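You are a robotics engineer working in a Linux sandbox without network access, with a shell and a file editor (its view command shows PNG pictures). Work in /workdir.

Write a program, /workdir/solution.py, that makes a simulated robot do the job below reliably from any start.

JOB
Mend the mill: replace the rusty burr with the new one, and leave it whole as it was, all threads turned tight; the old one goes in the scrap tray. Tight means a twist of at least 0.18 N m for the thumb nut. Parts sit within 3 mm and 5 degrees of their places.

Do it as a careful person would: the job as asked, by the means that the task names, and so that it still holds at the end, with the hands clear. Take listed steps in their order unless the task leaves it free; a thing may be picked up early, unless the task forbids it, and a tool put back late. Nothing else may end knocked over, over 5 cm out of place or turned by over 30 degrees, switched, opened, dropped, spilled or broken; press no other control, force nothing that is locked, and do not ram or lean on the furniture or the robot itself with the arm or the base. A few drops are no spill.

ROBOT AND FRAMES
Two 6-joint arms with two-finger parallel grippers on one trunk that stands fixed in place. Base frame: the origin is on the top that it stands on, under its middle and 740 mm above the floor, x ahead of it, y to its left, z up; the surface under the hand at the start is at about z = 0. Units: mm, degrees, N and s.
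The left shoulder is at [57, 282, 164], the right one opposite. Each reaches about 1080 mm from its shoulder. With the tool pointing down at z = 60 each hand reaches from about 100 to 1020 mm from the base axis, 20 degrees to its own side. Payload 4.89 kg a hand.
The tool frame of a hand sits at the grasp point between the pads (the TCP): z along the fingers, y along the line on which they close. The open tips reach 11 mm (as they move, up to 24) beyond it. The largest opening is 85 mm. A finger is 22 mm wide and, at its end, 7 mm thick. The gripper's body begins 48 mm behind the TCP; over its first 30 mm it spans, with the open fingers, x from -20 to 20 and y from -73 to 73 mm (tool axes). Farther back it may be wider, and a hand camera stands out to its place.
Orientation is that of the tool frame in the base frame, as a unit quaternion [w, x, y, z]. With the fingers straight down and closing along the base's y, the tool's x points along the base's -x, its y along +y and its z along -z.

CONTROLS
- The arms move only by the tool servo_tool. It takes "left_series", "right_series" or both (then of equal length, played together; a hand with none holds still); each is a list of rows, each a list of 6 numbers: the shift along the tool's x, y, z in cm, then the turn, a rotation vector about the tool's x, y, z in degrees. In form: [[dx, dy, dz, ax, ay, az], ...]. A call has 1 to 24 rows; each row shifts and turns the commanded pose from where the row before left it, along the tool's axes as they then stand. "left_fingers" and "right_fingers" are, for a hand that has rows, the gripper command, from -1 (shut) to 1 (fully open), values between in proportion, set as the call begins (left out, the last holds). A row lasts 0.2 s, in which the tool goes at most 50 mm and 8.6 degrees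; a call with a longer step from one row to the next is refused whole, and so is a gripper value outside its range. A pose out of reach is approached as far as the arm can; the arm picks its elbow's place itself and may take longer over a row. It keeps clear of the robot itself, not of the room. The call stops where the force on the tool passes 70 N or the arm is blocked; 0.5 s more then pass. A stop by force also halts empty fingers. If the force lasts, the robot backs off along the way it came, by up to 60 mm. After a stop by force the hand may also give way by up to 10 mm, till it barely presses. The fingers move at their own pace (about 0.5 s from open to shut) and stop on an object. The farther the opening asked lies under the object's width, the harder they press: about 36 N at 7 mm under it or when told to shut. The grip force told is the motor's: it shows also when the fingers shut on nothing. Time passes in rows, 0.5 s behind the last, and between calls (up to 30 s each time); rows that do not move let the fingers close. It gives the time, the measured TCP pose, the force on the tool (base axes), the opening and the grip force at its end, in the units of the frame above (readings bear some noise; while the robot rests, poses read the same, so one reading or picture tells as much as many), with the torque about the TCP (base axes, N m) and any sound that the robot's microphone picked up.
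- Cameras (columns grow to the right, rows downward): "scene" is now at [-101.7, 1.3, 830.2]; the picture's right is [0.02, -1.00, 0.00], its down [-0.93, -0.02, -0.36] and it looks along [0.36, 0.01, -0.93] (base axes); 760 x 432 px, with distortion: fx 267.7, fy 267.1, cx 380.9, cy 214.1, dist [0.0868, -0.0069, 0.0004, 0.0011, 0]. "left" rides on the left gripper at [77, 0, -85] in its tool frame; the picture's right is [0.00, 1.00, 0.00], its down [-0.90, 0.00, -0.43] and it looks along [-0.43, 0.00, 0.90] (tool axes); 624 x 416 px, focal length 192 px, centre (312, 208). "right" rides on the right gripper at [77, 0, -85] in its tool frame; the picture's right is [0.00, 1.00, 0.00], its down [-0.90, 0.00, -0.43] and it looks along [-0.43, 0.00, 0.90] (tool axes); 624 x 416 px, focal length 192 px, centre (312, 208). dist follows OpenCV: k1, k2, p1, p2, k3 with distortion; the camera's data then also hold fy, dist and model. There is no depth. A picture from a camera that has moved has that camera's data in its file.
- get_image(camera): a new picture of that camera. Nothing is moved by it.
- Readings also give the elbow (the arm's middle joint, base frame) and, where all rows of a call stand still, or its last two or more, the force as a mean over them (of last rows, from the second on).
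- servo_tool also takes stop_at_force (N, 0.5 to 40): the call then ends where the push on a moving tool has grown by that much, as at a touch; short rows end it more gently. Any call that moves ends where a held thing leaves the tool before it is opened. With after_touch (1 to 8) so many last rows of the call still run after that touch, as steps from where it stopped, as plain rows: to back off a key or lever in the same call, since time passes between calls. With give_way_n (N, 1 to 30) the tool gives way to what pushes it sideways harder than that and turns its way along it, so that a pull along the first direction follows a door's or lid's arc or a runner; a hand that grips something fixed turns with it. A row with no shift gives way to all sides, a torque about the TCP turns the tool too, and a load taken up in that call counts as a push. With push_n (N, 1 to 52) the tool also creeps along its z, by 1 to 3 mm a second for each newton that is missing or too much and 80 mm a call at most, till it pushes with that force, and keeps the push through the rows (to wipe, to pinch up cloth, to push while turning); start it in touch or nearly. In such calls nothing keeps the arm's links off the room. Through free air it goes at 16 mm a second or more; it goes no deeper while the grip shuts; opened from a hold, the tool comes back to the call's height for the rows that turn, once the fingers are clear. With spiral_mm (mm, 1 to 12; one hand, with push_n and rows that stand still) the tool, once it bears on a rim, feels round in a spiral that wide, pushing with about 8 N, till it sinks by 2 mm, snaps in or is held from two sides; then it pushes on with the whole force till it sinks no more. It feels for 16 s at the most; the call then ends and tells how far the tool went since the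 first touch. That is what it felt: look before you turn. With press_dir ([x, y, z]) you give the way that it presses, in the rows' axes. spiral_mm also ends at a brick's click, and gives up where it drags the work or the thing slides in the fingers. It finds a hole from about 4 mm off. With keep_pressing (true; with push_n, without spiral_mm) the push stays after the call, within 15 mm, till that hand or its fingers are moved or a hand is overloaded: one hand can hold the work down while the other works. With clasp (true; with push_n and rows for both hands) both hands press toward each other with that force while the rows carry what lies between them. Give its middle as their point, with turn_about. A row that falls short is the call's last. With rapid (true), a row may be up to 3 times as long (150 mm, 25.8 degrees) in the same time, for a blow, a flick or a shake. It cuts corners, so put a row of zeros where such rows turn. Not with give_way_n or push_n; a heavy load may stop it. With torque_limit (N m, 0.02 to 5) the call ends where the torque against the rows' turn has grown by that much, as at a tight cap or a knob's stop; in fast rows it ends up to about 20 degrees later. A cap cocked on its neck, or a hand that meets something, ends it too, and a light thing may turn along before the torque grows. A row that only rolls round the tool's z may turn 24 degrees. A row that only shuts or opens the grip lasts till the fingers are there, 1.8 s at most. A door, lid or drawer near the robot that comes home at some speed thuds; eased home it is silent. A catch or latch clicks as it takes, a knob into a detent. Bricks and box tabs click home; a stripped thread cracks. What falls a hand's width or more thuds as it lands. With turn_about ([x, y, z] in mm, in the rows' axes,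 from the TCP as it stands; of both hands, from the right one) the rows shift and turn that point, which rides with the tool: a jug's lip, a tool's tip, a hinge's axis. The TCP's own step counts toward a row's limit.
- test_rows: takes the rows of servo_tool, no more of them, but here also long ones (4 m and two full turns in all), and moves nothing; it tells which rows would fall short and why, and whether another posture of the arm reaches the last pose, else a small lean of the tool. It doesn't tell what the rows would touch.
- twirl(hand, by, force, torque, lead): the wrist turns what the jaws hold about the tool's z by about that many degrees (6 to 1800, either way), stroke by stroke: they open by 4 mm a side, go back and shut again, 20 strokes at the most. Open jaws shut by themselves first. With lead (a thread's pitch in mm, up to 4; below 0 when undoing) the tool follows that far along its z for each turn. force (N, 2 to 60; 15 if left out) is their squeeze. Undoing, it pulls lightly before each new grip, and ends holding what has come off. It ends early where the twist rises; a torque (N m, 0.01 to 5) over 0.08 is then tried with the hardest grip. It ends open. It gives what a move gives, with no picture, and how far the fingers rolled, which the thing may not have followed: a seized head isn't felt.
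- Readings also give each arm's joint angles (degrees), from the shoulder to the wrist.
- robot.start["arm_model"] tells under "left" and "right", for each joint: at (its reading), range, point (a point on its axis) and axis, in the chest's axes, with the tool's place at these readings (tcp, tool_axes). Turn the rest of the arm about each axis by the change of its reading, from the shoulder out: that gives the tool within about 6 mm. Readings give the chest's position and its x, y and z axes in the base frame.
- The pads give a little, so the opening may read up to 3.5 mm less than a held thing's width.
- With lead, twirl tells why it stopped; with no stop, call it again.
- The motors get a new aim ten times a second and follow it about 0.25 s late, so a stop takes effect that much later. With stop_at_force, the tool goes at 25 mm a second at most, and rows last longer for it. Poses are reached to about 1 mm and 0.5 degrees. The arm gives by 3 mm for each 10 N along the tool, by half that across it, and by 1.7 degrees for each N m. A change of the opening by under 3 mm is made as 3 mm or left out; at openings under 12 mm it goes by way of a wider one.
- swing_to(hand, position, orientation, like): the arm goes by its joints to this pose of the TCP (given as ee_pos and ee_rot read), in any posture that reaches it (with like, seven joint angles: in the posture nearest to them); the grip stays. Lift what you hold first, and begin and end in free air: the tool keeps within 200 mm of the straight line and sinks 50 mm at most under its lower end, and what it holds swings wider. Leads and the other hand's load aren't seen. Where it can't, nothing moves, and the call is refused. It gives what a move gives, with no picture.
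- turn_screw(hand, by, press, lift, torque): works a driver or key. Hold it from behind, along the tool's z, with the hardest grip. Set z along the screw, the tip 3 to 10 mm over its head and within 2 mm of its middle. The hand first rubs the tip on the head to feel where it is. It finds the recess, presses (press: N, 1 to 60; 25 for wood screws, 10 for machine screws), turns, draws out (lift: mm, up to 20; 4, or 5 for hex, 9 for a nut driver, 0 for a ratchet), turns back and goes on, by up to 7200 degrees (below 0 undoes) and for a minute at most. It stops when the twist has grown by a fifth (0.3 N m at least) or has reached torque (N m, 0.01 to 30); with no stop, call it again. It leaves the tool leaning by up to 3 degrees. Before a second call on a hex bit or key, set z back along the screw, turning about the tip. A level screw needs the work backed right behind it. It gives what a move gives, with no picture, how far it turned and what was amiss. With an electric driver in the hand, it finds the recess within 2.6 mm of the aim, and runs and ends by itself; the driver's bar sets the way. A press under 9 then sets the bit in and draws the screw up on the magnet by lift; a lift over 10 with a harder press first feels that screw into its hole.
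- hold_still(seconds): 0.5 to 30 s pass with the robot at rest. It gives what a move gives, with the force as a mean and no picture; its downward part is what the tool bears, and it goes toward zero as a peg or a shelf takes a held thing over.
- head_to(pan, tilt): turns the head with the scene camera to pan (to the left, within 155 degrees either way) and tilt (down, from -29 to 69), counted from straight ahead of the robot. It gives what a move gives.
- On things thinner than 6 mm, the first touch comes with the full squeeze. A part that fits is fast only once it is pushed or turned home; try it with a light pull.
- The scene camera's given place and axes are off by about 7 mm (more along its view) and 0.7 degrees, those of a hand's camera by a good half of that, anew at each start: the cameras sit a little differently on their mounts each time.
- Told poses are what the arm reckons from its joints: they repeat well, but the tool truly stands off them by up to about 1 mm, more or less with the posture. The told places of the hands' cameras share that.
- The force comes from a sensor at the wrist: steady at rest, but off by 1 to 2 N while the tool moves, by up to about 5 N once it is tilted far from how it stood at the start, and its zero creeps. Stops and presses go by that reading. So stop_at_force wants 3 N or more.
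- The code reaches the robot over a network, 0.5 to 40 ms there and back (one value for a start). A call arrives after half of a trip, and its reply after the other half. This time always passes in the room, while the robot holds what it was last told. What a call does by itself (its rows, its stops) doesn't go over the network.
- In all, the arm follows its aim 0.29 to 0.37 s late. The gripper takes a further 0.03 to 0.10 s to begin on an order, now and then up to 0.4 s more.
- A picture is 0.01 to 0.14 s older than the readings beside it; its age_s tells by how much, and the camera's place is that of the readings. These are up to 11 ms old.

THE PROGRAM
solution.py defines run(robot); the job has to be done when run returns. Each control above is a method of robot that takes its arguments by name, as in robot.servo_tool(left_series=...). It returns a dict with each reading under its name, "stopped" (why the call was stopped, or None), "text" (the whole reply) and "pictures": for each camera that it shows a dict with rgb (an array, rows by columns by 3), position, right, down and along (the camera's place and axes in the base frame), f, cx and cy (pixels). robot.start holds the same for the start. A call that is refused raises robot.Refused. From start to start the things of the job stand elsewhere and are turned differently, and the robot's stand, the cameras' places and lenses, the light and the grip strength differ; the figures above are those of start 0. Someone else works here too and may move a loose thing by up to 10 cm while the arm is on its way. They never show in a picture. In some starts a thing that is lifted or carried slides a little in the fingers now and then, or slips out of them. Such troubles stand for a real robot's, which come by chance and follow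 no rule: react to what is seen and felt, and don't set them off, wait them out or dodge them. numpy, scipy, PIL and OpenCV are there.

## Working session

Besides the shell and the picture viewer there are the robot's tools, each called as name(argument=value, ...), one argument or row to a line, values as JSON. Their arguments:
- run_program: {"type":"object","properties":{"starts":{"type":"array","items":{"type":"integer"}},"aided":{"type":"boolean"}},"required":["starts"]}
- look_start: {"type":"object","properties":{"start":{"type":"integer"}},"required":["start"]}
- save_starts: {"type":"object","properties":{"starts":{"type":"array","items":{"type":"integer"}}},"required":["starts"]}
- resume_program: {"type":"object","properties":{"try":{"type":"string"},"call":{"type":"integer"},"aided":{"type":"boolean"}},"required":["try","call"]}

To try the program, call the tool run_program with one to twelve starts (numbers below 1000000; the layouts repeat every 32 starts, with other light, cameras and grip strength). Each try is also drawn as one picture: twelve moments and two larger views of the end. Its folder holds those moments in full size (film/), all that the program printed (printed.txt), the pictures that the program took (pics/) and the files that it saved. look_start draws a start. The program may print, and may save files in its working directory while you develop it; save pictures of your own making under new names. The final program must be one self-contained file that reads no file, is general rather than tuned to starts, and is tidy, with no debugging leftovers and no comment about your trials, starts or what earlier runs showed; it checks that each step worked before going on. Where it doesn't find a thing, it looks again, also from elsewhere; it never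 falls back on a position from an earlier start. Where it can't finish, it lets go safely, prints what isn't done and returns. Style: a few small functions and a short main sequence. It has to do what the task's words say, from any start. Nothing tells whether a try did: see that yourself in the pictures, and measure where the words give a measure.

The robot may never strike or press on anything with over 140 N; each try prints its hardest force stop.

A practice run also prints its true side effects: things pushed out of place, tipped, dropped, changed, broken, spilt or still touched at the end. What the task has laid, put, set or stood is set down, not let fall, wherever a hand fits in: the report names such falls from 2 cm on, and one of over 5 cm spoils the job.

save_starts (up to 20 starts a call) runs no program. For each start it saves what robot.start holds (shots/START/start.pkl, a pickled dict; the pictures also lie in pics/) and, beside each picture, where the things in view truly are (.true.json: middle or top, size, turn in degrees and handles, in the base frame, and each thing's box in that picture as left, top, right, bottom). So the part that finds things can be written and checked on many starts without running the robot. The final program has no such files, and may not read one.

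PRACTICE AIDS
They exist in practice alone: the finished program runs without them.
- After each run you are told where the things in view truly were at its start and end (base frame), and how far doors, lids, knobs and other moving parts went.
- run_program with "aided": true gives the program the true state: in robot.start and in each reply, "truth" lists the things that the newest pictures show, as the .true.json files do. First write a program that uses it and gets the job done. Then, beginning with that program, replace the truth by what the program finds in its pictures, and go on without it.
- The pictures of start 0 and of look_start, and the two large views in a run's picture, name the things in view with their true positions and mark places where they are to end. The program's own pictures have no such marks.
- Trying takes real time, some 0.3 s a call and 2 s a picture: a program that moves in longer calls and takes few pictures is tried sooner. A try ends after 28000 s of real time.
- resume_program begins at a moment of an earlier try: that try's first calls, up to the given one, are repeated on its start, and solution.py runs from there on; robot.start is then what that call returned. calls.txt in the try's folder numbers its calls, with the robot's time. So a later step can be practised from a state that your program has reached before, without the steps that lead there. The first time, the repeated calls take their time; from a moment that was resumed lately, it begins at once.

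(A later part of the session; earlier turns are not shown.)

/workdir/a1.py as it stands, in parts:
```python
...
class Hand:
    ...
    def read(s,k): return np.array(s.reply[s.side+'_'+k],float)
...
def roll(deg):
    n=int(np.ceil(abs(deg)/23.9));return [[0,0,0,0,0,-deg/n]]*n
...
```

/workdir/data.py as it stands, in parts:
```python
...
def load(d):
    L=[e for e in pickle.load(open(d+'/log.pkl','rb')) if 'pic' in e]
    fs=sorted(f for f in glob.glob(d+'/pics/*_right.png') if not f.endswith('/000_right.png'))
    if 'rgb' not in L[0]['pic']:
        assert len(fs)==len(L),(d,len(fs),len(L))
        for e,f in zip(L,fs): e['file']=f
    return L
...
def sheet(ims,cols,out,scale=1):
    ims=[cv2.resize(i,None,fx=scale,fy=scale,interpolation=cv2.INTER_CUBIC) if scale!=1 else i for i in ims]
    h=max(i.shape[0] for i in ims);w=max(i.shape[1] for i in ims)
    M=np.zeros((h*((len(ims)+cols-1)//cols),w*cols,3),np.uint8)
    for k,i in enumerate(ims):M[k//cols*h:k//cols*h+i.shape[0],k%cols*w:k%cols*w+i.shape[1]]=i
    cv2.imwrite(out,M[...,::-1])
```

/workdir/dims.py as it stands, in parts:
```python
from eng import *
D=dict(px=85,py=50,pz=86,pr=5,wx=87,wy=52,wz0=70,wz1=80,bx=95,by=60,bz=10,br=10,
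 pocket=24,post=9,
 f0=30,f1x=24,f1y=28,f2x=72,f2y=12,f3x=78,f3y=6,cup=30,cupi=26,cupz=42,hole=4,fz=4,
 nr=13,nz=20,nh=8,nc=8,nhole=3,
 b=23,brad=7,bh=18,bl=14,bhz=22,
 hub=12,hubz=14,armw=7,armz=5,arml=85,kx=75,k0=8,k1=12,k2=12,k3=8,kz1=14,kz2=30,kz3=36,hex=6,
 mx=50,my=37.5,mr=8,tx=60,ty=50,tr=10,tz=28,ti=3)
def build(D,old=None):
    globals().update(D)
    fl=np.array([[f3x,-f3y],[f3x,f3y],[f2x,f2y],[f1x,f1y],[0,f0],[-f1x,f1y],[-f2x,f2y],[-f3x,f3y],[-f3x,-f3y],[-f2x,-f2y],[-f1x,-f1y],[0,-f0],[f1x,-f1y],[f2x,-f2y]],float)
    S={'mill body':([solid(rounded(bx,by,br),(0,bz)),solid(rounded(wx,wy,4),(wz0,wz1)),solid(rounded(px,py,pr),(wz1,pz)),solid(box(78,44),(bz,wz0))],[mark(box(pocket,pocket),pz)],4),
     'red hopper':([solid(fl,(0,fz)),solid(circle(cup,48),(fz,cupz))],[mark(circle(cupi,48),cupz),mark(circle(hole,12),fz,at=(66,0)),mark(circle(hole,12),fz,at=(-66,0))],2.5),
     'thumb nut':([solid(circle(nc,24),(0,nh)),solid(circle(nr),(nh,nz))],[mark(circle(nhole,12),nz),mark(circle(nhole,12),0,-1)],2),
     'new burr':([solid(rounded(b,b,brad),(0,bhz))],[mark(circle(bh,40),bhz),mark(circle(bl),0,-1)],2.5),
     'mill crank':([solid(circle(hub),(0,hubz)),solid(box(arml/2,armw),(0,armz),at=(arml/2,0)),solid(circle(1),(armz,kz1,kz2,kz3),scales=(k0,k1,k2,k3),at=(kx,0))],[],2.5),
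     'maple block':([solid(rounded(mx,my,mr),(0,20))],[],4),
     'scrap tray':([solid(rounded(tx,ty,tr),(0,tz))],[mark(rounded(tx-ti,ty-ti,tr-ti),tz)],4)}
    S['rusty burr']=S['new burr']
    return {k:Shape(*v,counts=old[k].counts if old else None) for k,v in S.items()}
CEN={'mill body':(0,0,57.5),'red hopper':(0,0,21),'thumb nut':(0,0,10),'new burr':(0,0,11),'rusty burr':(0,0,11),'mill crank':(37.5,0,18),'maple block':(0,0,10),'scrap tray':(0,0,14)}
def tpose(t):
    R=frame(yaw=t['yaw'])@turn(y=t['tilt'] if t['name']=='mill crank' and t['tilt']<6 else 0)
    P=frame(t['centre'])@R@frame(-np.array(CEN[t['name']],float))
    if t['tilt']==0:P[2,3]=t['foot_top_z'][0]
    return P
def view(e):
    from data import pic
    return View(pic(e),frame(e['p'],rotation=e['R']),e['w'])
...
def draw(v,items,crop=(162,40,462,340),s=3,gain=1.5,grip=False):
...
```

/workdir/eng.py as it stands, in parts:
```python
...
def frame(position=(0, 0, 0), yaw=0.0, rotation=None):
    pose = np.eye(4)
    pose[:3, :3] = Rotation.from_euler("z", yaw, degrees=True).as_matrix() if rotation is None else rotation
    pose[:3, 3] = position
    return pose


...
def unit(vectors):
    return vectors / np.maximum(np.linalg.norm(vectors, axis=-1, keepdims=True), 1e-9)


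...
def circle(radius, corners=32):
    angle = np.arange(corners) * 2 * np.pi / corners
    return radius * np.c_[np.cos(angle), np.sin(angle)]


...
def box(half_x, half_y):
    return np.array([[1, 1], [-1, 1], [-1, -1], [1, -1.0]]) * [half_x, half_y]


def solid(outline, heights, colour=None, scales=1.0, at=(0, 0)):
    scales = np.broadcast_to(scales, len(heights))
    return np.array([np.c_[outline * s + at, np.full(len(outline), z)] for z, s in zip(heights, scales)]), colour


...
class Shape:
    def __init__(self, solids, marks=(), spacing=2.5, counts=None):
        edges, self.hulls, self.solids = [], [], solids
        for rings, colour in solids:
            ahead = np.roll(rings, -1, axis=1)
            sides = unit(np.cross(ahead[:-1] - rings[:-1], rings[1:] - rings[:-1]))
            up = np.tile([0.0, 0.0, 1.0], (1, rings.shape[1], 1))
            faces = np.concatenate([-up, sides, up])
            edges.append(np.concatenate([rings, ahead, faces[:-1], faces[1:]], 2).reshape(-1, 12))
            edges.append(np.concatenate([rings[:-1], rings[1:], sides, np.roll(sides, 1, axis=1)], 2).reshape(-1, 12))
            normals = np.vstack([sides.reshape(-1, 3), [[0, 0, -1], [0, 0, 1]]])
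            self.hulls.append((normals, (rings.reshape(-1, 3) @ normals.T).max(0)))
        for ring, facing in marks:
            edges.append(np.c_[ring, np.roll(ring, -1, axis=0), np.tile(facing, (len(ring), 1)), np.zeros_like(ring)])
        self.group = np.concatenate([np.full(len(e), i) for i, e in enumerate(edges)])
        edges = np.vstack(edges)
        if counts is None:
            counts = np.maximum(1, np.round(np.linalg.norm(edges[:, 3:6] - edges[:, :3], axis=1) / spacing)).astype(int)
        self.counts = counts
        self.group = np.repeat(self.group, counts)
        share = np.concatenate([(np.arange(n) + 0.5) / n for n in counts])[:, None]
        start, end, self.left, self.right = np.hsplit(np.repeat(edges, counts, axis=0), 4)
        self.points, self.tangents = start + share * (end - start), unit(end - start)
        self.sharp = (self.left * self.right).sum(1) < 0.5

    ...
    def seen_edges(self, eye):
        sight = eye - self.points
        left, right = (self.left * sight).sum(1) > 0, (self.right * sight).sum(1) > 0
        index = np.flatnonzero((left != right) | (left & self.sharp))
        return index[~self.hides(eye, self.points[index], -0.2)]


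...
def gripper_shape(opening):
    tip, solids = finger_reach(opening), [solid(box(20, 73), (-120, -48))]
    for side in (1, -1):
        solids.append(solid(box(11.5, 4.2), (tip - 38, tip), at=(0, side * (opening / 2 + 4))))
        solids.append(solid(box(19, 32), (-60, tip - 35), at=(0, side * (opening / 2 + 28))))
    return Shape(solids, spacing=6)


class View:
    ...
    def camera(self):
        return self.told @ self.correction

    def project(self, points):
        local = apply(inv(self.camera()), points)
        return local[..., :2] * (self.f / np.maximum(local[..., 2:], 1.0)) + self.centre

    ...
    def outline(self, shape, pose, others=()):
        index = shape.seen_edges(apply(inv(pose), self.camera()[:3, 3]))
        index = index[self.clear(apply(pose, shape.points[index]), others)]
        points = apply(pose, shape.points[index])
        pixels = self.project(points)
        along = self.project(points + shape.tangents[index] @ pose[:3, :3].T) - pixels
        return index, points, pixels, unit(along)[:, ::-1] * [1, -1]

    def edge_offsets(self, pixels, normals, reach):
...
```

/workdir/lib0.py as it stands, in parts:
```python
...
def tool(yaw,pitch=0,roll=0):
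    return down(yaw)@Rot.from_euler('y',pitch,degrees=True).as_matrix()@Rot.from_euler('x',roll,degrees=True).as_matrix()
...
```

View /tmp/a.png

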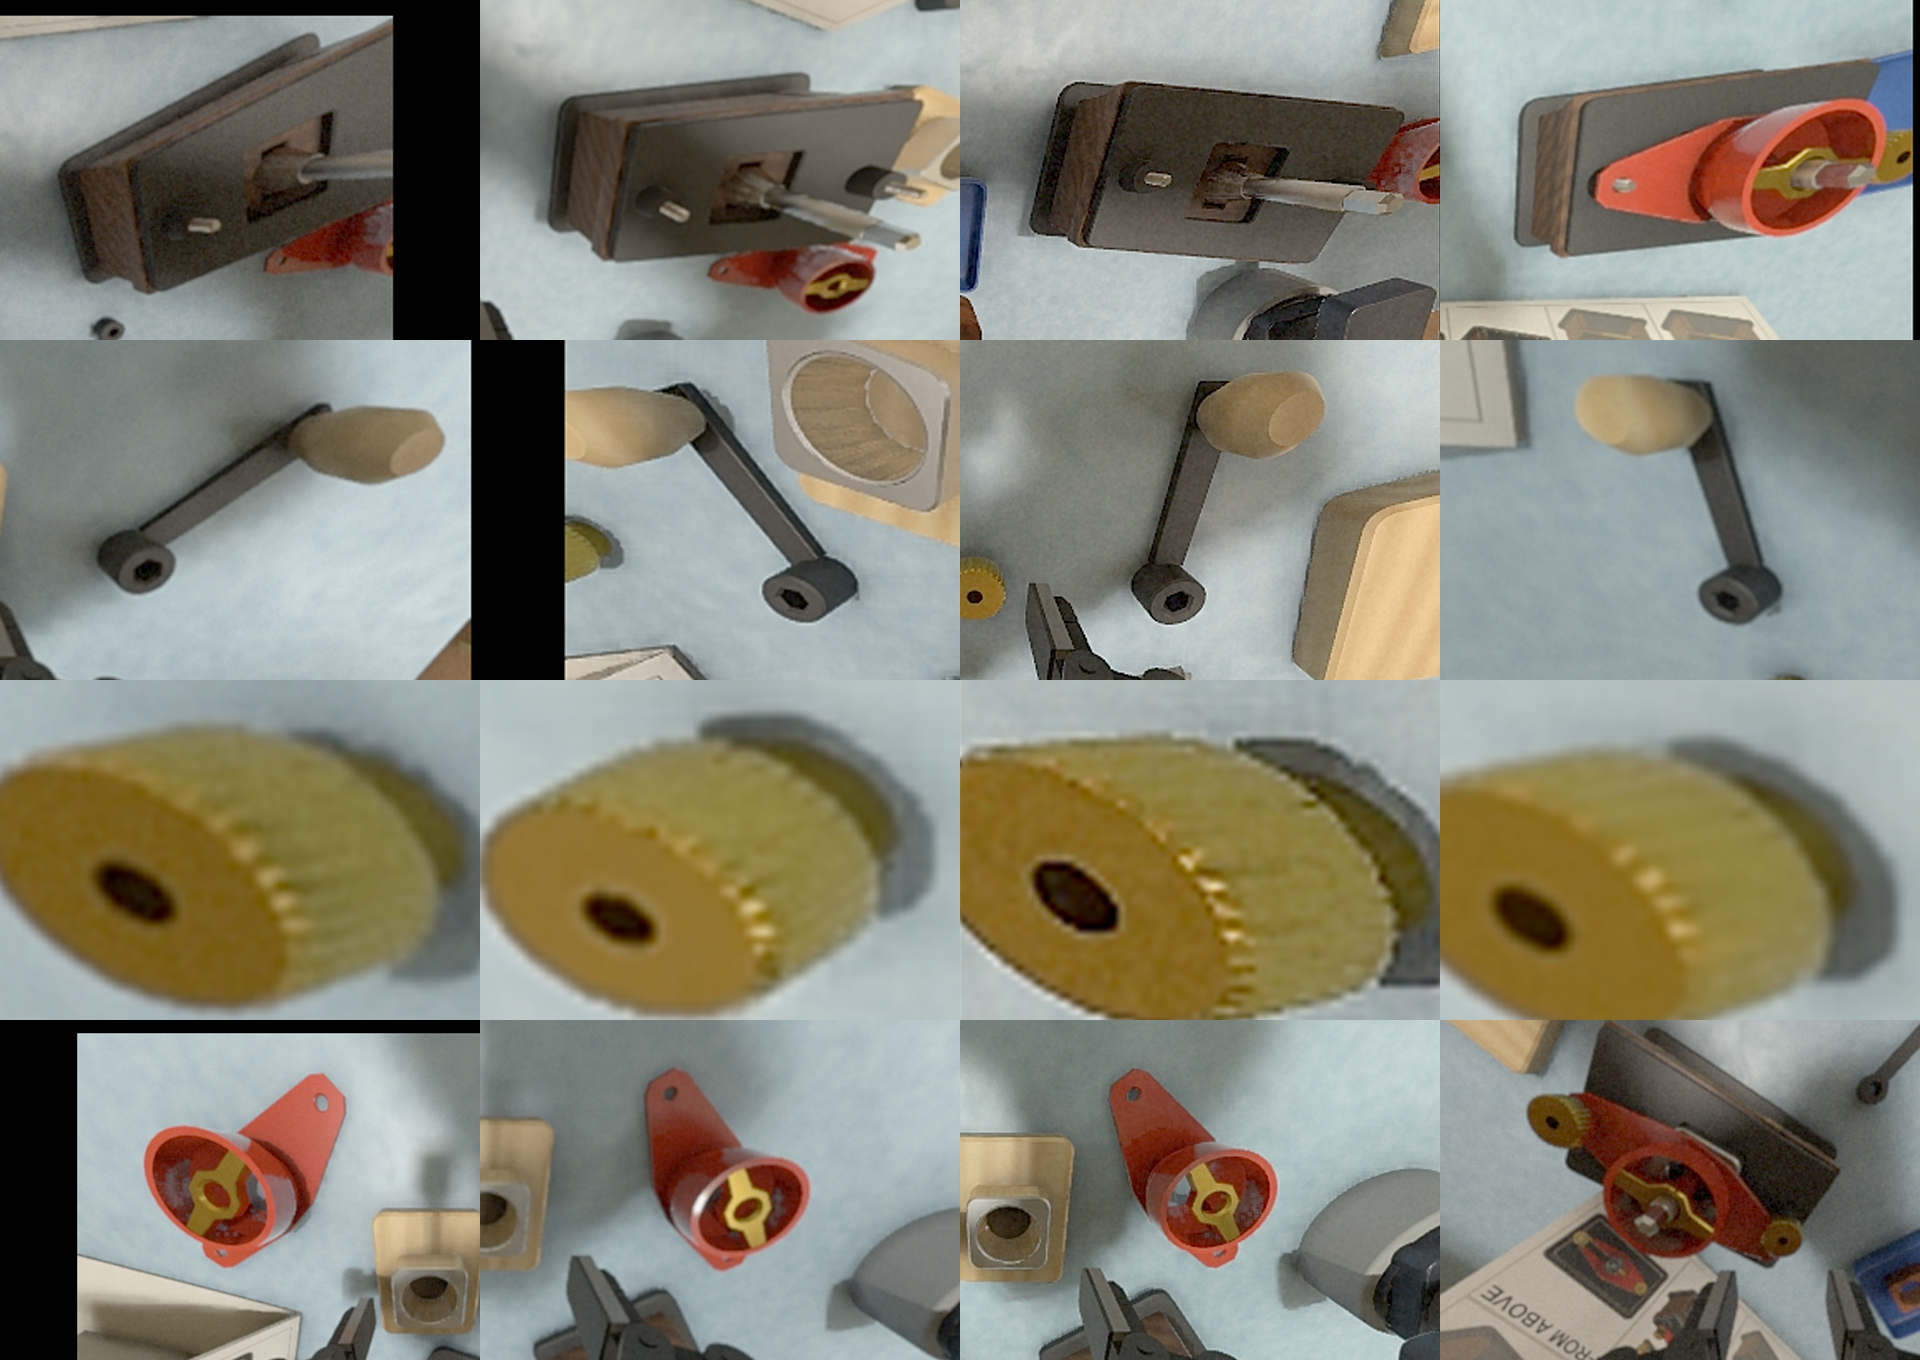

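```bash
cd /workdir; python - <<'E'
import re
s=open('dims.py').read()
s=s.replace("solid(circle(cup,48),(fz,cupz))]","solid(circle(1,48),(fz,neckz,cupz),scales=(neck,cup,cup))]").replace("hole=4,fz=4,","hole=4,fz=4,neck=20,neckz=22,").replace("nh=8,nc=8","nh=7,nc=10")
s=s.replace("f0=30,f1x=24,f1y=28,","f0=28.5,f1x=20,f1y=27,").replace("k0=8,k1=12,k2=12,k3=8,kz1=14,kz2=30","k0=7,k1=11,k2=12,k3=7,kz1=16,kz2=27").replace("mx=50,my=37.5","mx=50,my=37.5")
s=s.replace("solid(circle(cup","solid(circle(cup").replace("wx=87,wy=52,wz0=70,wz1=80","wx=85,wy=50,wz0=62,wz1=78").replace("px=85,py=50","px=82,py=47").replace("bz=10","bz=8")
open('dims.py','w').write(s)
s=open('eng.py').read()
s=s.replace("solid(box(19, 32), (-60, tip - 35), at=(0, side * (opening / 2 + 28)))","solid(box(15, 30), (-60, tip - 35), at=(0, side * (opening / 2 + 28)))")
open('eng.py','w').write(s)
E
cat > bundle.py <<'E'
import dims,sys,pickle,glob,os,time
from dims import *;from data import *
import scipy.sparse as sp,scipy.sparse.linalg as sl
FIX={'nz','cupz','bhz','kz3','bx','by','b','tz','f3x'}
state=pickle.load(open('bundle.pkl','rb')) if os.path.exists('bundle.pkl') else dict(D={},cam={},pose={})
D={**D,**state['D']}
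for a in sys.argv[2:]:
    k,v=a.split('=');D[k]=float(v)
cams,poses=state['cam'],state['pose']
obs=[]
for d in sorted(glob.glob('runs/019_*')):
    for i,e in enumerate(load(d)):
        k=e['tag'].split(' ')[0]
        if k not in('mill','pre','left','carry','held','tray','far'):continue
        if k in('held','far') and i%2:continue
        its=[]
        for t in e['truth']:
            if 'centre' in t and t['name'] in CEN and t['tilt']<6:
                held=np.linalg.norm(np.array(t['centre'])-e['p'])<45 and e['tag'].endswith(t['name']) and k in('held','carry')
                key=(d,t['name'],i) if held else (d,t['name'],tuple(t['centre']),t['yaw'],tuple((e['p'][:2]/50).round()),i//9)
                poses.setdefault(key,tpose(t));its.append((key,t,held))
        obs.append((d,e,its));cams.setdefault(d,np.eye(4))
def twist(x): return frame(x[:3],rotation=Rotation.from_rotvec(x[3:]).as_matrix())
for reach in map(float,sys.argv[1].split(',')):
    t0=time.time();S=build(D);names=[k for k in D if k not in FIX];dS={}
    for k in names:
        S2=build({**D,k:D[k]+.01},S)
        for n in S:
            dp=(S2[n].points-S[n].points)/.01
            if abs(dp).max()>1e-6:dS.setdefault(n,[]).append((names.index(k),dp))
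    ci={d:len(names)+6*i for i,d in enumerate(cams)};pi={};N=len(names)+6*len(cams)
    H=[];res={};prior={}
    for d,e,its in obs:
        v=view(e);v.correction=cams[d];C=v.camera()
        for key,t,held in its:
            P=poses[key];n=t['name']
            if np.linalg.norm(np.array(t['centre'])-C[:3,3])>(330 if n in('mill body','scrap tray','maple block') else 250):continue
            idx,X,px,nr=v.outline(S[n],P,[(S[t2['name']],poses[k2]) for k2,t2,_ in its if k2!=key and np.linalg.norm(np.subtract(t2['centre'],t['centre']))<130])
            if len(idx)<25:continue
            off,st=v.edge_offsets(px,nr,reach)
            g=np.stack([((v.project(X+.01*a)-px)*nr).sum(1)/.01 for a in np.eye(3)],1)
            w=np.sqrt(st/(1+(off/(.35*reach))**2)**2)
            if key not in pi:pi[key]=N;N+=6;prior[key]=(t,held)
            J=[g,np.cross(X-P[:3,3],g),-g@C[:3,:3],-np.cross(X-C[:3,3],g)@C[:3,:3]]+[(g*(dp[idx]@P[:3,:3].T)).sum(1)[:,None] for _,dp in dS[n]]
            J=np.hstack(J)*w[:,None];cols=np.r_[pi[key]+np.arange(6),ci[d]+np.arange(6),[j for j,_ in dS[n]]]
            H.append((cols,J.T@J,J.T@(off*w)))
            for gi in np.unique(S[n].group[idx]):
                m=S[n].group[idx]==gi;res.setdefault((n,gi),[]).append(np.c_[off[m],st[m]])
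    r=np.concatenate([np.repeat(c,len(c)) for c,_,_ in H]);c_=np.concatenate([np.tile(c,len(c)) for c,_,_ in H])
    A=sp.coo_matrix((np.concatenate([h.ravel() for _,h,_ in H]),(r,c_)),(N,N)).tocsr();b=np.zeros(N)
    for c,_,g in H:b[c]+=g
    dg=np.full(N,3.)
    for d,j in ci.items():dg[j:j+6]=[.1]*3+[300]*3
    for key,j in pi.items():
        t,held=prior[key];T=tpose(t);P=poses[key]
        free=held or (t['name']=='mill crank' and t['tilt']>0)
        w=np.array([.3,.3,3 if free else 300,1e4 if free else 1e8,1e4 if free else 1e8,1e3])
        if t['name']=='thumb nut':w[5]=1e7
        dg[j:j+6]=w;b[j:j+6]+=w*np.r_[T[:3,3]-P[:3,3],Rotation.from_matrix(T[:3,:3]@P[:3,:3].T).as_rotvec()]
    x=sl.spsolve((A+sp.diags(dg)).tocsc(),b)*1.3
    for j,k in enumerate(names):D[k]+=x[j]
    for d,j in ci.items():cams[d]=cams[d]@twist(x[j:j+6])
    for key,j in pi.items():
        P=poses[key].copy();P[:3,3]+=x[j:j+3];P[:3,:3]=Rotation.from_rotvec(x[j+3:j+6]).as_matrix()@P[:3,:3];poses[key]=P
    print(reach,'t',round(time.time()-t0),'step',abs(x[:len(names)]).max().round(2),flush=True)
pickle.dump(dict(D=D,cam=cams,pose=poses,used=prior),open('bundle.pkl','wb'))
print({k:round(float(v),1) for k,v in D.items()})
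for d,C in cams.items():print(d[-7:],C[:3,3].round(1),Rotation.from_matrix(C[:3,:3]).as_rotvec(degrees=True).round(2))
print(' | '.join(f"{n[:8]}{gi}: n{len(a)} s{np.mean(a[:,1]*(abs(a[:,0])<.7)):.2f}" for (n,gi),a in ((k,np.vstack(v)) for k,v in sorted(res.items()))))
E
timeout 570 python bundle.py 8,8,6,5,4,3,3,2,2
```

```text
8.0 t 20 step 3.07
8.0 t 21 step 1.74
6.0 t 15 step 1.28
5.0 t 15 step 0.88
4.0 t 17 step 0.83
3.0 t 14 step 0.74
3.0 t 14 step 0.68
2.0 t 15 step 0.36
2.0 t 14 step 0.45
{'px': 85.2, 'py': 49.7, 'pz': 81.0, 'pr': 3.8, 'wx': 85.6, 'wy': 50.7, 'wz0': 60.3, 'wz1': 76.7, 'bx': 95.0, 'by': 60.0, 'bz': 0.9, 'br': 9.4, 'pocket': 22.9, 'post': 9.0, 'f0': 28.5, 'f1x': 14.9, 'f1y': 28.3, 'f2x': 71.7, 'f2y': 12.4, 'f3x': 78.0, 'f3y': 7.2, 'cup': 30.0, 'cupi': 26.2, 'cupz': 42.0, 'hole': 3.5, 'fz': 2.2, 'neck': 21.3, 'neckz': 23.3, 'nr': 12.4, 'nz': 20.0, 'nh': 7.1, 'nc': 8.5, 'nhole': 3.0, 'b': 23.0, 'brad': 7.5, 'bh': 17.4, 'bl': 14.0, 'bhz': 22.0, 'hub': 12.1, 'hubz': 15.7, 'armw': 7.0, 'armz': 2.1, 'arml': 85.1, 'kx': 75.0, 'k0': 6.2, 'k1': 12.1, 'k2': 12.2, 'k3': 6.3, 'kz1': 15.7, 'kz2': 28.8, 'kz3': 36.0, 'hex': 6.0, 'mx': 49.2, 'my': 37.1, 'mr': 7.6, 'tx': 58.7, 'ty': 49.0, 'tr': 9.5, 'tz': 28.0, 'ti': -0.0}
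start10 [ 2.4 -1.3 -4.2] [ 0.2  -0.47  0.  ]
start12 [ 1.1 -3.1  1.2] [ 0.17 -0.14 -0.04]
start14 [ 0.2 -1.5 -1.3] [-0.26  0.22  0.66]
start15 [ 3.4 -2.5 -4.4] [ 0.05  0.37 -0.08]
start17 [-4.2 -0.4 -2.3] [ 0.48 -0.01  0.15]
start18 [ 1.7  1.8 -2.2] [-0.61  0.32  0.06]
_start2 [-2.9 -3.   0.9] [ 0.44  0.67 -0.13]
_start4 [ 0.1 -2.6 -0.3] [0.09 0.15 0.16]
_start5 [-2.4 -1.  -2. ] [-0.06  0.22  0.06]
_start7 [-4.7  1.7 -1.7] [-0.26 -0.06  0.15]
_start8 [-0.9 -0.3  2.3] [ 0.01 -0.18  0.26]
_start9 [-2.4 -0.8  0.8] [ 0.81  0.24 -0.22]
maple bl0: n20583 s0.55 | maple bl1: n1782 s0.59 | mill bod0: n19028 s0.72 | mill bod1: n257 s0.57 | mill bod2: n27601 s0.69 | mill bod3: n901 s0.63 | mill bod4: n34314 s0.68 | mill bod5: n215 s0.34 | mill bod6: n3165 s0.14 | mill bod7: n1649 s0.11 | mill bod8: n2196 s0.37 | mill cra0: n5578 s0.50 | mill cra1: n1402 s0.68 | mill cra2: n8412 s0.62 | mill cra3: n61 s0.58 | mill cra4: n4680 s0.58 | mill cra5: n1256 s0.74 | new burr0: n6272 s0.50 | new burr1: n1289 s0.48 | new burr2: n2852 s0.61 | red hopp0: n22986 s0.76 | red hopp1: n260 s0.66 | red hopp2: n25892 s0.64 | red hopp3: n4543 s0.64 | red hopp4: n9623 s0.72 | red hopp5: n1156 s0.57 | red hopp6: n649 s0.59 | rusty bu0: n3723 s0.59 | rusty bu1: n860 s0.73 | rusty bu2: n1996 s0.70 | scrap tr0: n8911 s0.60 | scrap tr1: n952 s0.41 | scrap tr2: n6462 s0.67 | thumb nu0: n790 s0.45 | thumb nu2: n12060 s0.51 | thumb nu3: n2780 s0.60 | thumb nu4: n3109 s0.64
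```

```bash
cd /workdir; python - <<'E'
s=open('eng.py').read()
s=s.replace("""            edges.append(np.concatenate([rings, ahead, faces[:-1], faces[1:]], 2).reshape(-1, 12))
            edges.append(np.concatenate([rings[:-1], rings[1:], sides, np.roll(sides, 1, axis=1)], 2).reshape(-1, 12))
""","""            faces = faces * np.r_[40, np.diff(rings[:, 0, 2]), 40][:, None, None]
            edges.append(np.concatenate([rings, ahead, faces[:-1], faces[1:]], 2).reshape(-1, 12))
            edges.append(np.concatenate([rings[:-1], rings[1:], 20 * sides, 20 * np.roll(sides, 1, axis=1)], 2).reshape(-1, 12))
""")
s=s.replace("self.sharp = (self.left * self.right).sum(1) < 0.5","self.sharp = (unit(self.left) * unit(self.right)).sum(1) < 0.5")
s=s.replace("""        left, right = (self.left * sight).sum(1) > 0, (self.right * sight).sum(1) > 0
        index = np.flatnonzero((left != right) | (left & self.sharp))
""","""        sight = sight / (sight ** 2).sum(1, keepdims=True)
        left, right = (self.left * sight).sum(1), (self.right * sight).sum(1)
        index = np.flatnonzero(((left > 0) != (right > 0)) | (self.sharp & (np.minimum(left, right) > 0.02)))
""")
open('eng.py','w').write(s)
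E
timeout 570 python bundle.py 3,2.5,2,2,2,1.5,1.5,1.5 bz=8 armz=5 ti=3 fz=4 pz=86 px=83 py=48 wz1=78 pocket=24; cat > /tmp/ov.py <<'E'
import sys;sys.path.insert(0,'/workdir')
from dims import *;from data import *
st=pickle.load(open('bundle.pkl','rb'));S=build({**D,**st['D']})
def items(d,i,e):
    out=[]
    for t in e['truth']:
        if 'centre' in t and t['name'] in CEN and t['tilt']<6:
            k1=(d,t['name'],i);k2=(d,t['name'],tuple(t['centre']),t['yaw'],tuple((e['p'][:2]/50).round()),i//9)
            out.append((S[t['name']],st['pose'].get(k1,st['pose'].get(k2,tpose(t)))))
    return out
ims=[]
for a in sys.argv[2:]:
    s,i,l,t,w=map(int,a.split(','));d=f'runs/019_start{s}';e=load(d)[i];v=view(e);v.correction=st['cam'][d]
    ims.append(draw(v,items(d,i,e),crop=(l,t,l+w,t+w),s=660/w,gain=2))
sheet(ims,int(sys.argv[1]),'/tmp/a.png')
E
python /tmp/ov.py 3 4,43,240,80,140 4,16,240,130,150 4,19,160,80,190 9,43,230,80,200 4,41,240,100,160 9,14,230,80,170
```

```text
3.0 t 13 step 1.31
2.5 t 13 step 0.82
2.0 t 13 step 0.51
2.0 t 13 step 0.27
2.0 t 13 step 0.14
1.5 t 13 step 0.15
1.5 t 13 step 0.14
1.5 t 13 step 0.12
{'px': 83.2, 'py': 49.0, 'pz': 84.2, 'pr': 6.8, 'wx': 86.1, 'wy': 50.7, 'wz0': 60.9, 'wz1': 77.2, 'bx': 95.0, 'by': 60.0, 'bz': 8.3, 'br': 11.1, 'pocket': 24.0, 'post': 9.0, 'f0': 28.5, 'f1x': 15.1, 'f1y': 28.3, 'f2x': 71.8, 'f2y': 12.4, 'f3x': 78.0, 'f3y': 7.2, 'cup': 30.1, 'cupi': 26.3, 'cupz': 42.0, 'hole': 3.5, 'fz': 3.0, 'neck': 21.8, 'neckz': 23.4, 'nr': 12.2, 'nz': 20.0, 'nh': 6.6, 'nc': 8.5, 'nhole': 3.1, 'b': 23.0, 'brad': 7.3, 'bh': 17.4, 'bl': 14.0, 'bhz': 22.0, 'hub': 12.0, 'hubz': 16.2, 'armw': 6.9, 'armz': 3.5, 'arml': 85.1, 'kx': 75.3, 'k0': 6.8, 'k1': 12.1, 'k2': 12.3, 'k3': 6.3, 'kz1': 16.3, 'kz2': 29.1, 'kz3': 36.0, 'hex': 6.0, 'mx':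 49.3, 'my': 37.2, 'mr': 7.2, 'tx': 59.1, 'ty': 49.5, 'tr': 8.8, 'tz': 28.0, 'ti': 2.3}
start10 [ 2.  -1.8 -4.7] [ 0.06 -0.36  0.05]
start12 [ 0.9 -3.6  0.7] [ 0.07 -0.1  -0.09]
start14 [ 0.3 -1.7 -2. ] [-0.3   0.21  0.54]
start15 [ 4.2 -3.4 -5.1] [-0.19  0.15 -0.11]
start17 [-4.8 -1.5 -3. ] [0.2  0.17 0.1 ]
start18 [ 2.   3.5 -1.8] [-0.32  0.26  0.03]
_start2 [-2.7 -3.9  0.4] [ 0.21  0.61 -0.12]
_start4 [ 0.2 -3.2 -0.7] [-0.07  0.12  0.25]
_start5 [-2.4 -1.4 -2.5] [-0.14  0.21  0.09]
_start7 [-5.   2.  -2.2] [-0.2   0.01  0.21]
_start8 [-0.9 -0.1  1.8] [ 0.06 -0.16  0.27]
_start9 [-2.3 -2.6  0.2] [ 0.43  0.14 -0.2 ]
maple bl0: n15482 s0.59 | maple bl1: n1785 s0.60 | mill bod0: n13082 s0.78 | mill bod1: n503 s0.77 | mill bod2: n24672 s0.72 | mill bod3: n903 s0.72 | mill bod4: n27456 s0.73 | mill bod5: n445 s0.44 | mill bod6: n2769 s0.21 | mill bod7: n1080 s0.12 | mill bod8: n2452 s0.48 | mill cra0: n5020 s0.56 | mill cra1: n1396 s0.69 | mill cra2: n6758 s0.72 | mill cra3: n53 s0.71 | mill cra4: n4684 s0.70 | mill cra5: n1206 s0.82 | new burr0: n6450 s0.54 | new burr1: n1269 s0.51 | new burr2: n2853 s0.64 | red hopp0: n17026 s0.74 | red hopp1: n290 s0.68 | red hopp2: n23255 s0.70 | red hopp3: n4567 s0.71 | red hopp4: n9605 s0.78 | red hopp5: n1161 s0.59 | red hopp6: n672 s0.61 | rusty bu0: n3827 s0.62 | rusty bu1: n820 s0.72 | rusty bu2: n1996 s0.71 | scrap tr0: n7756 s0.63 | scrap tr1: n948 s0.58 | scrap tr2: n6471 s0.50 | thumb nu0: n740 s0.51 | thumb nu2: n10483 s0.56 | thumb nu3: n3278 s0.57 | thumb nu4: n3111 s0.70
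```

View /tmp/a.png

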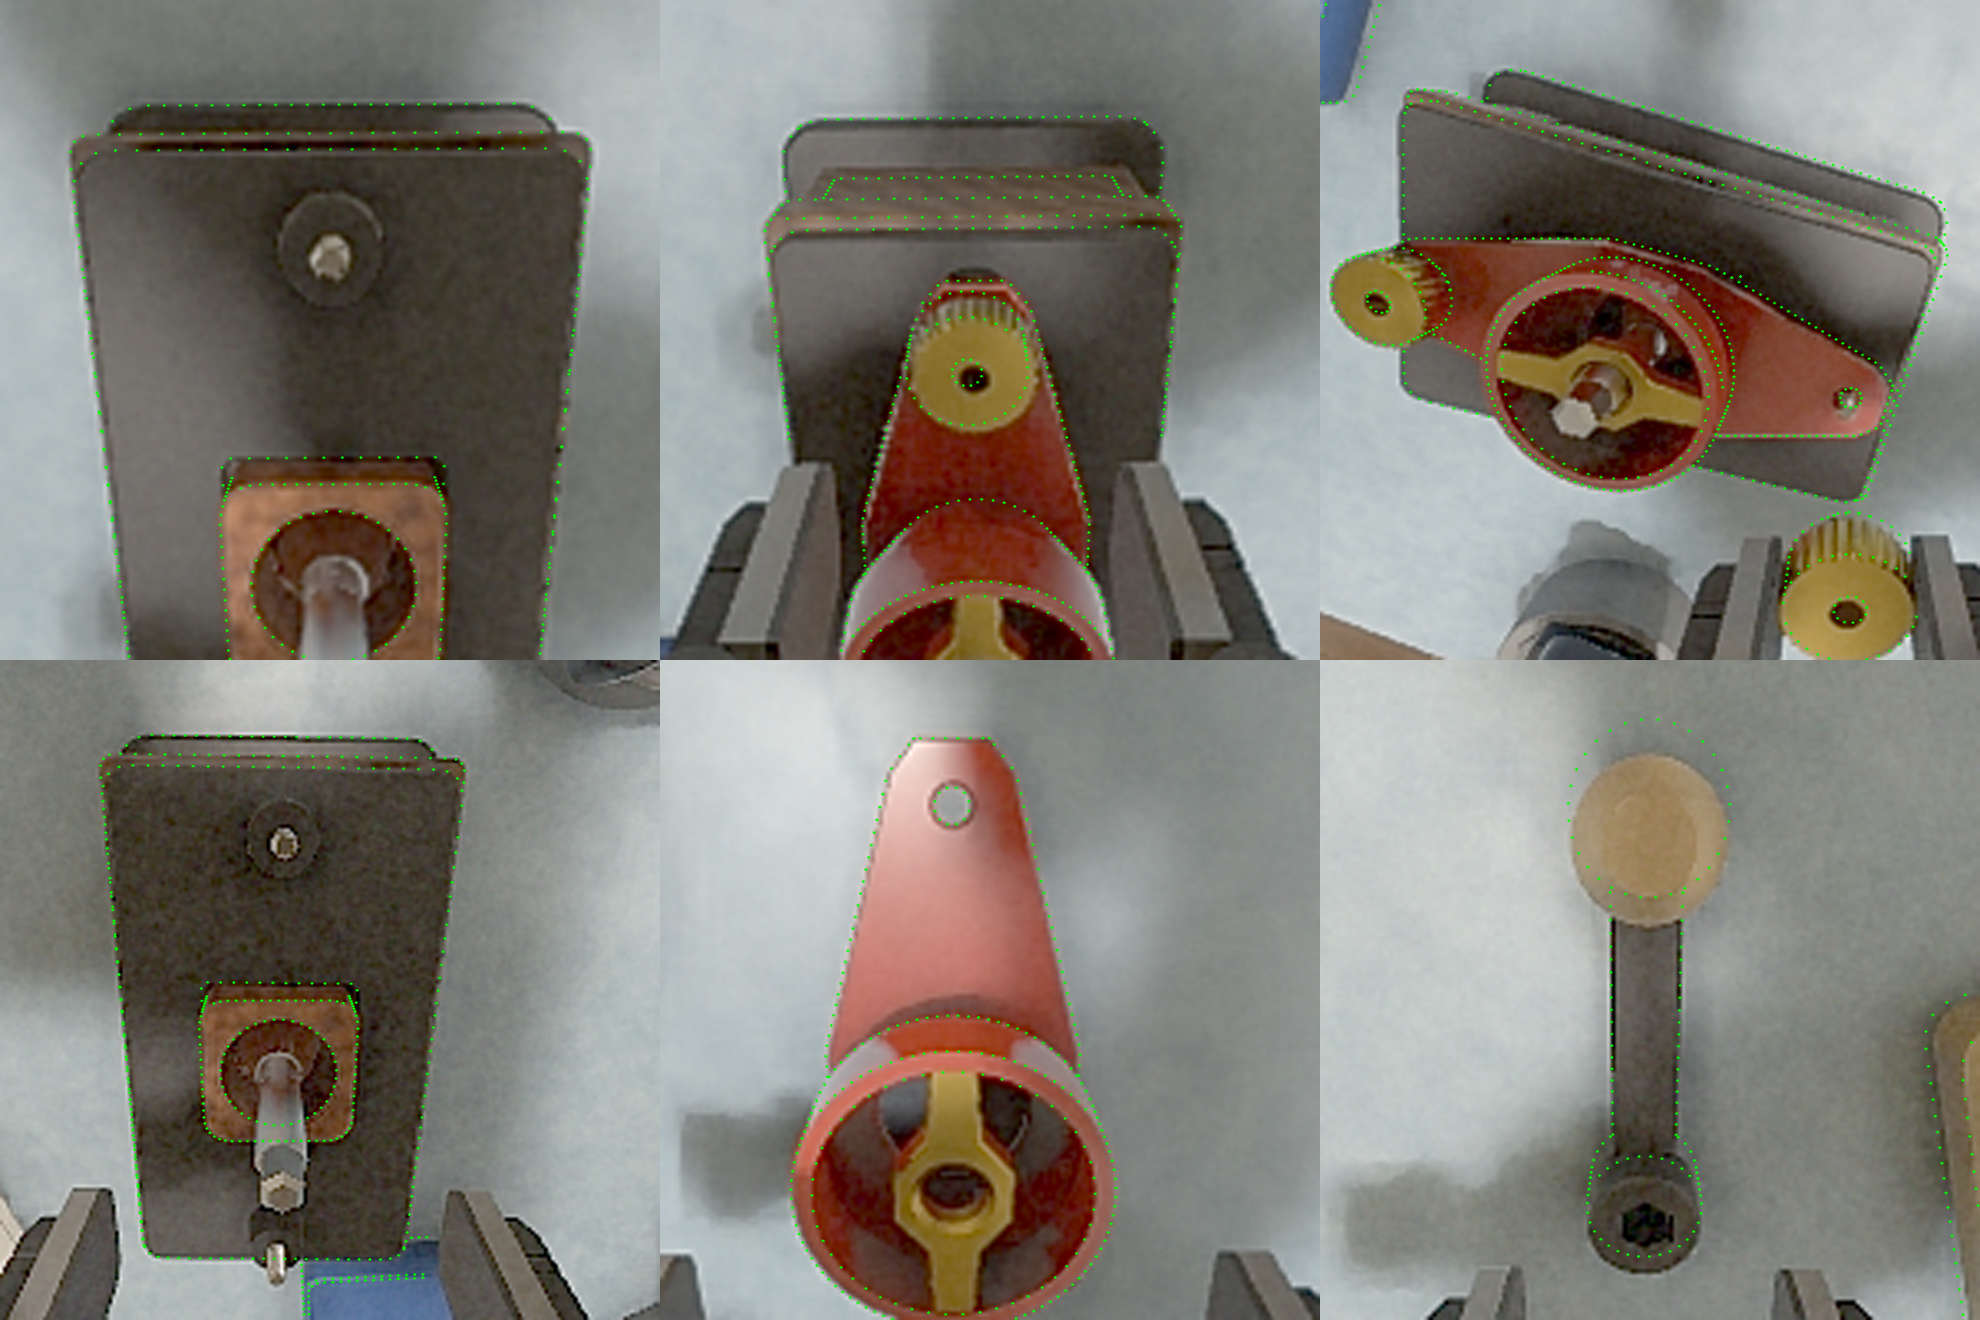

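```bash
cd /workdir; python - <<'E'
s=open('dims.py').read()
s=s.replace("tz=28,ti=3)","tz=28,ti=3,gx=11,gy0=42.5,gy1=49.5,gz=10.6,gl=38,sr=6,sz=146,hexr=5.8,hz=162,boxx=80,boxy=45)")
s=s.replace("solid(box(78,44),(bz,wz0))","solid(box(boxx,boxy),(bz,wz0))")
s=s.replace("    S['rusty burr']","""    S['pads']=([solid(box(gx,(gy1-gy0)/2),(gz-gl,gz),at=(0,k*(gy0+gy1)/2)) for k in(1,-1)],[],1.5)
    S['cone shaft']=([solid(circle(sr,16),(100,sz)),solid(circle(hexr,6),(sz,hz))],[],1.2)
    S['rusty burr']""")
s=s.replace("CEN={","CEN={'cone shaft':(0,0,112.5),")
s=s.replace("if t['tilt']==0:P[2,3]=t['foot_top_z'][0]","if t['tilt']==0:P[2,3]=t['foot_top_z'][0]\n    if t['name']=='cone shaft':P[2,3]=0")
open('dims.py','w').write(s)
s=open('bundle.py').read()
s=s.replace("FIX={","FIX={'hz','gl',")
s=s.replace("cams,poses=state['cam'],state['pose']","cams,poses=state['cam'],{} if os.environ.get('RESET') else state['pose']")
s=s.replace("        for key,t,held in its:\n","""        if e['tag']=='mill':
            v2=view(e);v2.correction=cams[d];v2.blockers=[];idx,X,px,nr=v2.outline(S['pads'],v.tool);m=S['pads'].points[idx,2]>-12
            idx,X,px,nr=idx[m],X[m],px[m],nr[m];off,st=v.edge_offsets(px,nr,reach);w=np.sqrt(st/(1+(off/(.35*reach))**2)**2)
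            g=np.stack([((v.project(X+.01*a)-px)*nr).sum(1)/.01 for a in np.eye(3)],1)
            J=np.hstack([-g@C[:3,:3],-np.cross(X-C[:3,3],g)@C[:3,:3]]+[(g*(dp[idx]@v.tool[:3,:3].T)).sum(1)[:,None] for _,dp in dS['pads']])*w[:,None]*2
            H.append((np.r_[ci[d]+np.arange(6),[j for j,_ in dS['pads']]],J.T@J,J.T@(off*w*2)))
            res.setdefault(('pads',int(d.split('start')[1])),[]).append(np.c_[off,st])
        for key,t,held in its:
""")
s=s.replace("if len(idx)<25:continue","if len(idx)<25 or n=='cone shaft' and np.linalg.norm(np.array(t['centre'])-C[:3,3])>215:continue")
s=s.replace("[(S[t2['name']],poses[k2]) for k2,t2,_ in its if k2!=key and","[(S[t2['name']],poses[k2]) for k2,t2,_ in its if k2!=key and (n!='cone shaft' or t2['name']!='new burr') and")
open('bundle.py','w').write(s)
E
RESET=1 timeout 280 python bundle.py 4,3,3,2,2,2,1.5 >/dev/null; RESET=1 timeout 290 python bundle.py 3,3,2,2,2,1.5,1.5,1.5 | tail -15
```

```text
1.5 t 16 step 0.06
{'px': 83.3, 'py': 49.1, 'pz': 83.8, 'pr': 6.9, 'wx': 86.4, 'wy': 51.2, 'wz0': 59.1, 'wz1': 74.9, 'bx': 95.0, 'by': 60.0, 'bz': 9.3, 'br': 11.1, 'pocket': 23.7, 'post': 9.0, 'f0': 28.5, 'f1x': 14.9, 'f1y': 28.3, 'f2x': 72.0, 'f2y': 12.3, 'f3x': 78.0, 'f3y': 7.3, 'cup': 30.1, 'cupi': 26.4, 'cupz': 42.0, 'hole': 3.5, 'fz': 3.0, 'neck': 21.8, 'neckz': 23.4, 'nr': 12.1, 'nz': 20.0, 'nh': 6.4, 'nc': 8.5, 'nhole': 3.1, 'b': 23.0, 'brad': 7.2, 'bh': 17.4, 'bl': 14.0, 'bhz': 22.0, 'hub': 12.0, 'hubz': 16.4, 'armw': 6.9, 'armz': 3.8, 'arml': 85.1, 'kx': 75.3, 'k0': 6.9, 'k1': 12.1, 'k2': 12.3, 'k3': 6.4, 'kz1': 16.4, 'kz2': 29.2, 'kz3': 36.0, 'hex': 6.0, 'mx': 49.3, 'my': 37.2, 'mr': 7.1, 'tx': 59.6, 'ty': 49.6, 'tr': 9.2, 'tz': 28.0, 'ti': 2.3, 'gx': 12.1, 'gy0': 43.6, 'gy1': 48.8, 'gz': 12.0, 'gl': 38.0, 'sr': 6.1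, 'sz': 150.8, 'hexr': 5.4, 'hz': 162.0, 'boxx': 82.2, 'boxy': 47.4}
start10 [ 2.7 -2.  -4.8] [ 0.04 -0.57  0.32]
start12 [ 0.7 -3.5  1. ] [ 0.09 -0.1  -0.08]
start14 [ 0.5 -1.  -1.8] [-0.15  0.13  0.58]
start15 [ 4.3 -3.5 -5.6] [-0.18  0.18 -0.14]
start17 [-4.9 -1.6 -2.9] [ 0.17  0.23 -0.03]
start18 [ 2.5  4.  -1.7] [-0.27  0.14  0.11]
_start2 [-2.9 -4.4  0.4] [ 0.11  0.63 -0.13]
_start4 [-0.1 -3.4 -0.8] [-0.12  0.18  0.31]
_start5 [-2.8 -1.2 -2.5] [-0.1   0.23  0.14]
_start7 [-5.5  1.3 -2.4] [-0.36  0.18 -0.16]
_start8 [-0.7 -0.1  1.9] [ 0.01 -0.17  0.14]
_start9 [-2.4 -2.9  0.1] [ 0.39  0.13 -0.15]
cone sha0: n2279 s0.43 | cone sha1: n4791 s0.70 | cone sha2: n2160 s0.59 | cone sha3: n1208 s0.46 | maple bl0: n15553 s0.59 | maple bl1: n1819 s0.64 | mill bod0: n13200 s0.80 | mill bod1: n504 s0.86 | mill bod2: n23660 s0.72 | mill bod3: n912 s0.71 | mill bod4: n27563 s0.73 | mill bod5: n453 s0.48 | mill bod6: n4524 s0.59 | mill bod7: n1569 s0.59 | mill bod8: n2212 s0.44 | mill cra0: n5068 s0.64 | mill cra1: n1564 s0.74 | mill cra2: n6790 s0.77 | mill cra3: n107 s0.72 | mill cra4: n4700 s0.84 | mill cra5: n1128 s0.80 | new burr0: n5159 s0.56 | new burr1: n1264 s0.56 | new burr2: n2791 s0.69 | pads2: n536 s0.48 | pads4: n536 s0.58 | pads5: n536 s0.49 | pads7: n536 s0.43 | pads8: n536 s0.41 | pads9: n536 s0.46 | pads10: n536 s0.49 | pads12: n536 s0.48 | pads14: n536 s0.49 | pads15: n536 s0.53 | pads17: n536 s0.47 | pads18: n536 s0.50 | red hopp0: n17210 s0.78 | red hopp1: n296 s0.70 | red hopp2: n23188 s0.74 | red hopp3: n4569 s0.77 | red hopp4: n9520 s0.84 | red hopp5: n1161 s0.61 | red hopp6: n672 s0.63 | rusty bu0: n2967 s0.66 | rusty bu1: n820 s0.79 | rusty bu2: n1878 s0.81 | scrap tr0: n7750 s0.62 | scrap tr1: n947 s0.72 | scrap tr2: n6484 s0.58 | thumb nu0: n741 s0.58 |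 thumb nu2: n10617 s0.63 | thumb nu3: n3359 s0.54 | thumb nu4: n3122 s0.82
```

```bash
cd /workdir; cat > /tmp/ov2.py <<'E'
exec(open('/tmp/ov.py').read().split('ims=[]')[0])
ims=[]
for s,i,l,t,w in((4,2,190,230,80),(7,3,190,230,80),(18,4,355,230,80),(4,43,272,170,80),(4,34,272,180,80),(9,79,272,230,80)):
    d=f'runs/019_start{s}';e=load(d)[i];v=view(e);v.correction=st['cam'][d]
    if i<6:v.blockers=[];its=[(S['pads'],v.tool)]
    else:its=items(d,i,e)
    ims.append(draw(v,its,crop=(l,t,l+w,t+w),s=560/w,gain=2))
sheet(ims,3,'/tmp/a.png')
E
python /tmp/ov2.py
```

```text
(no output)
```

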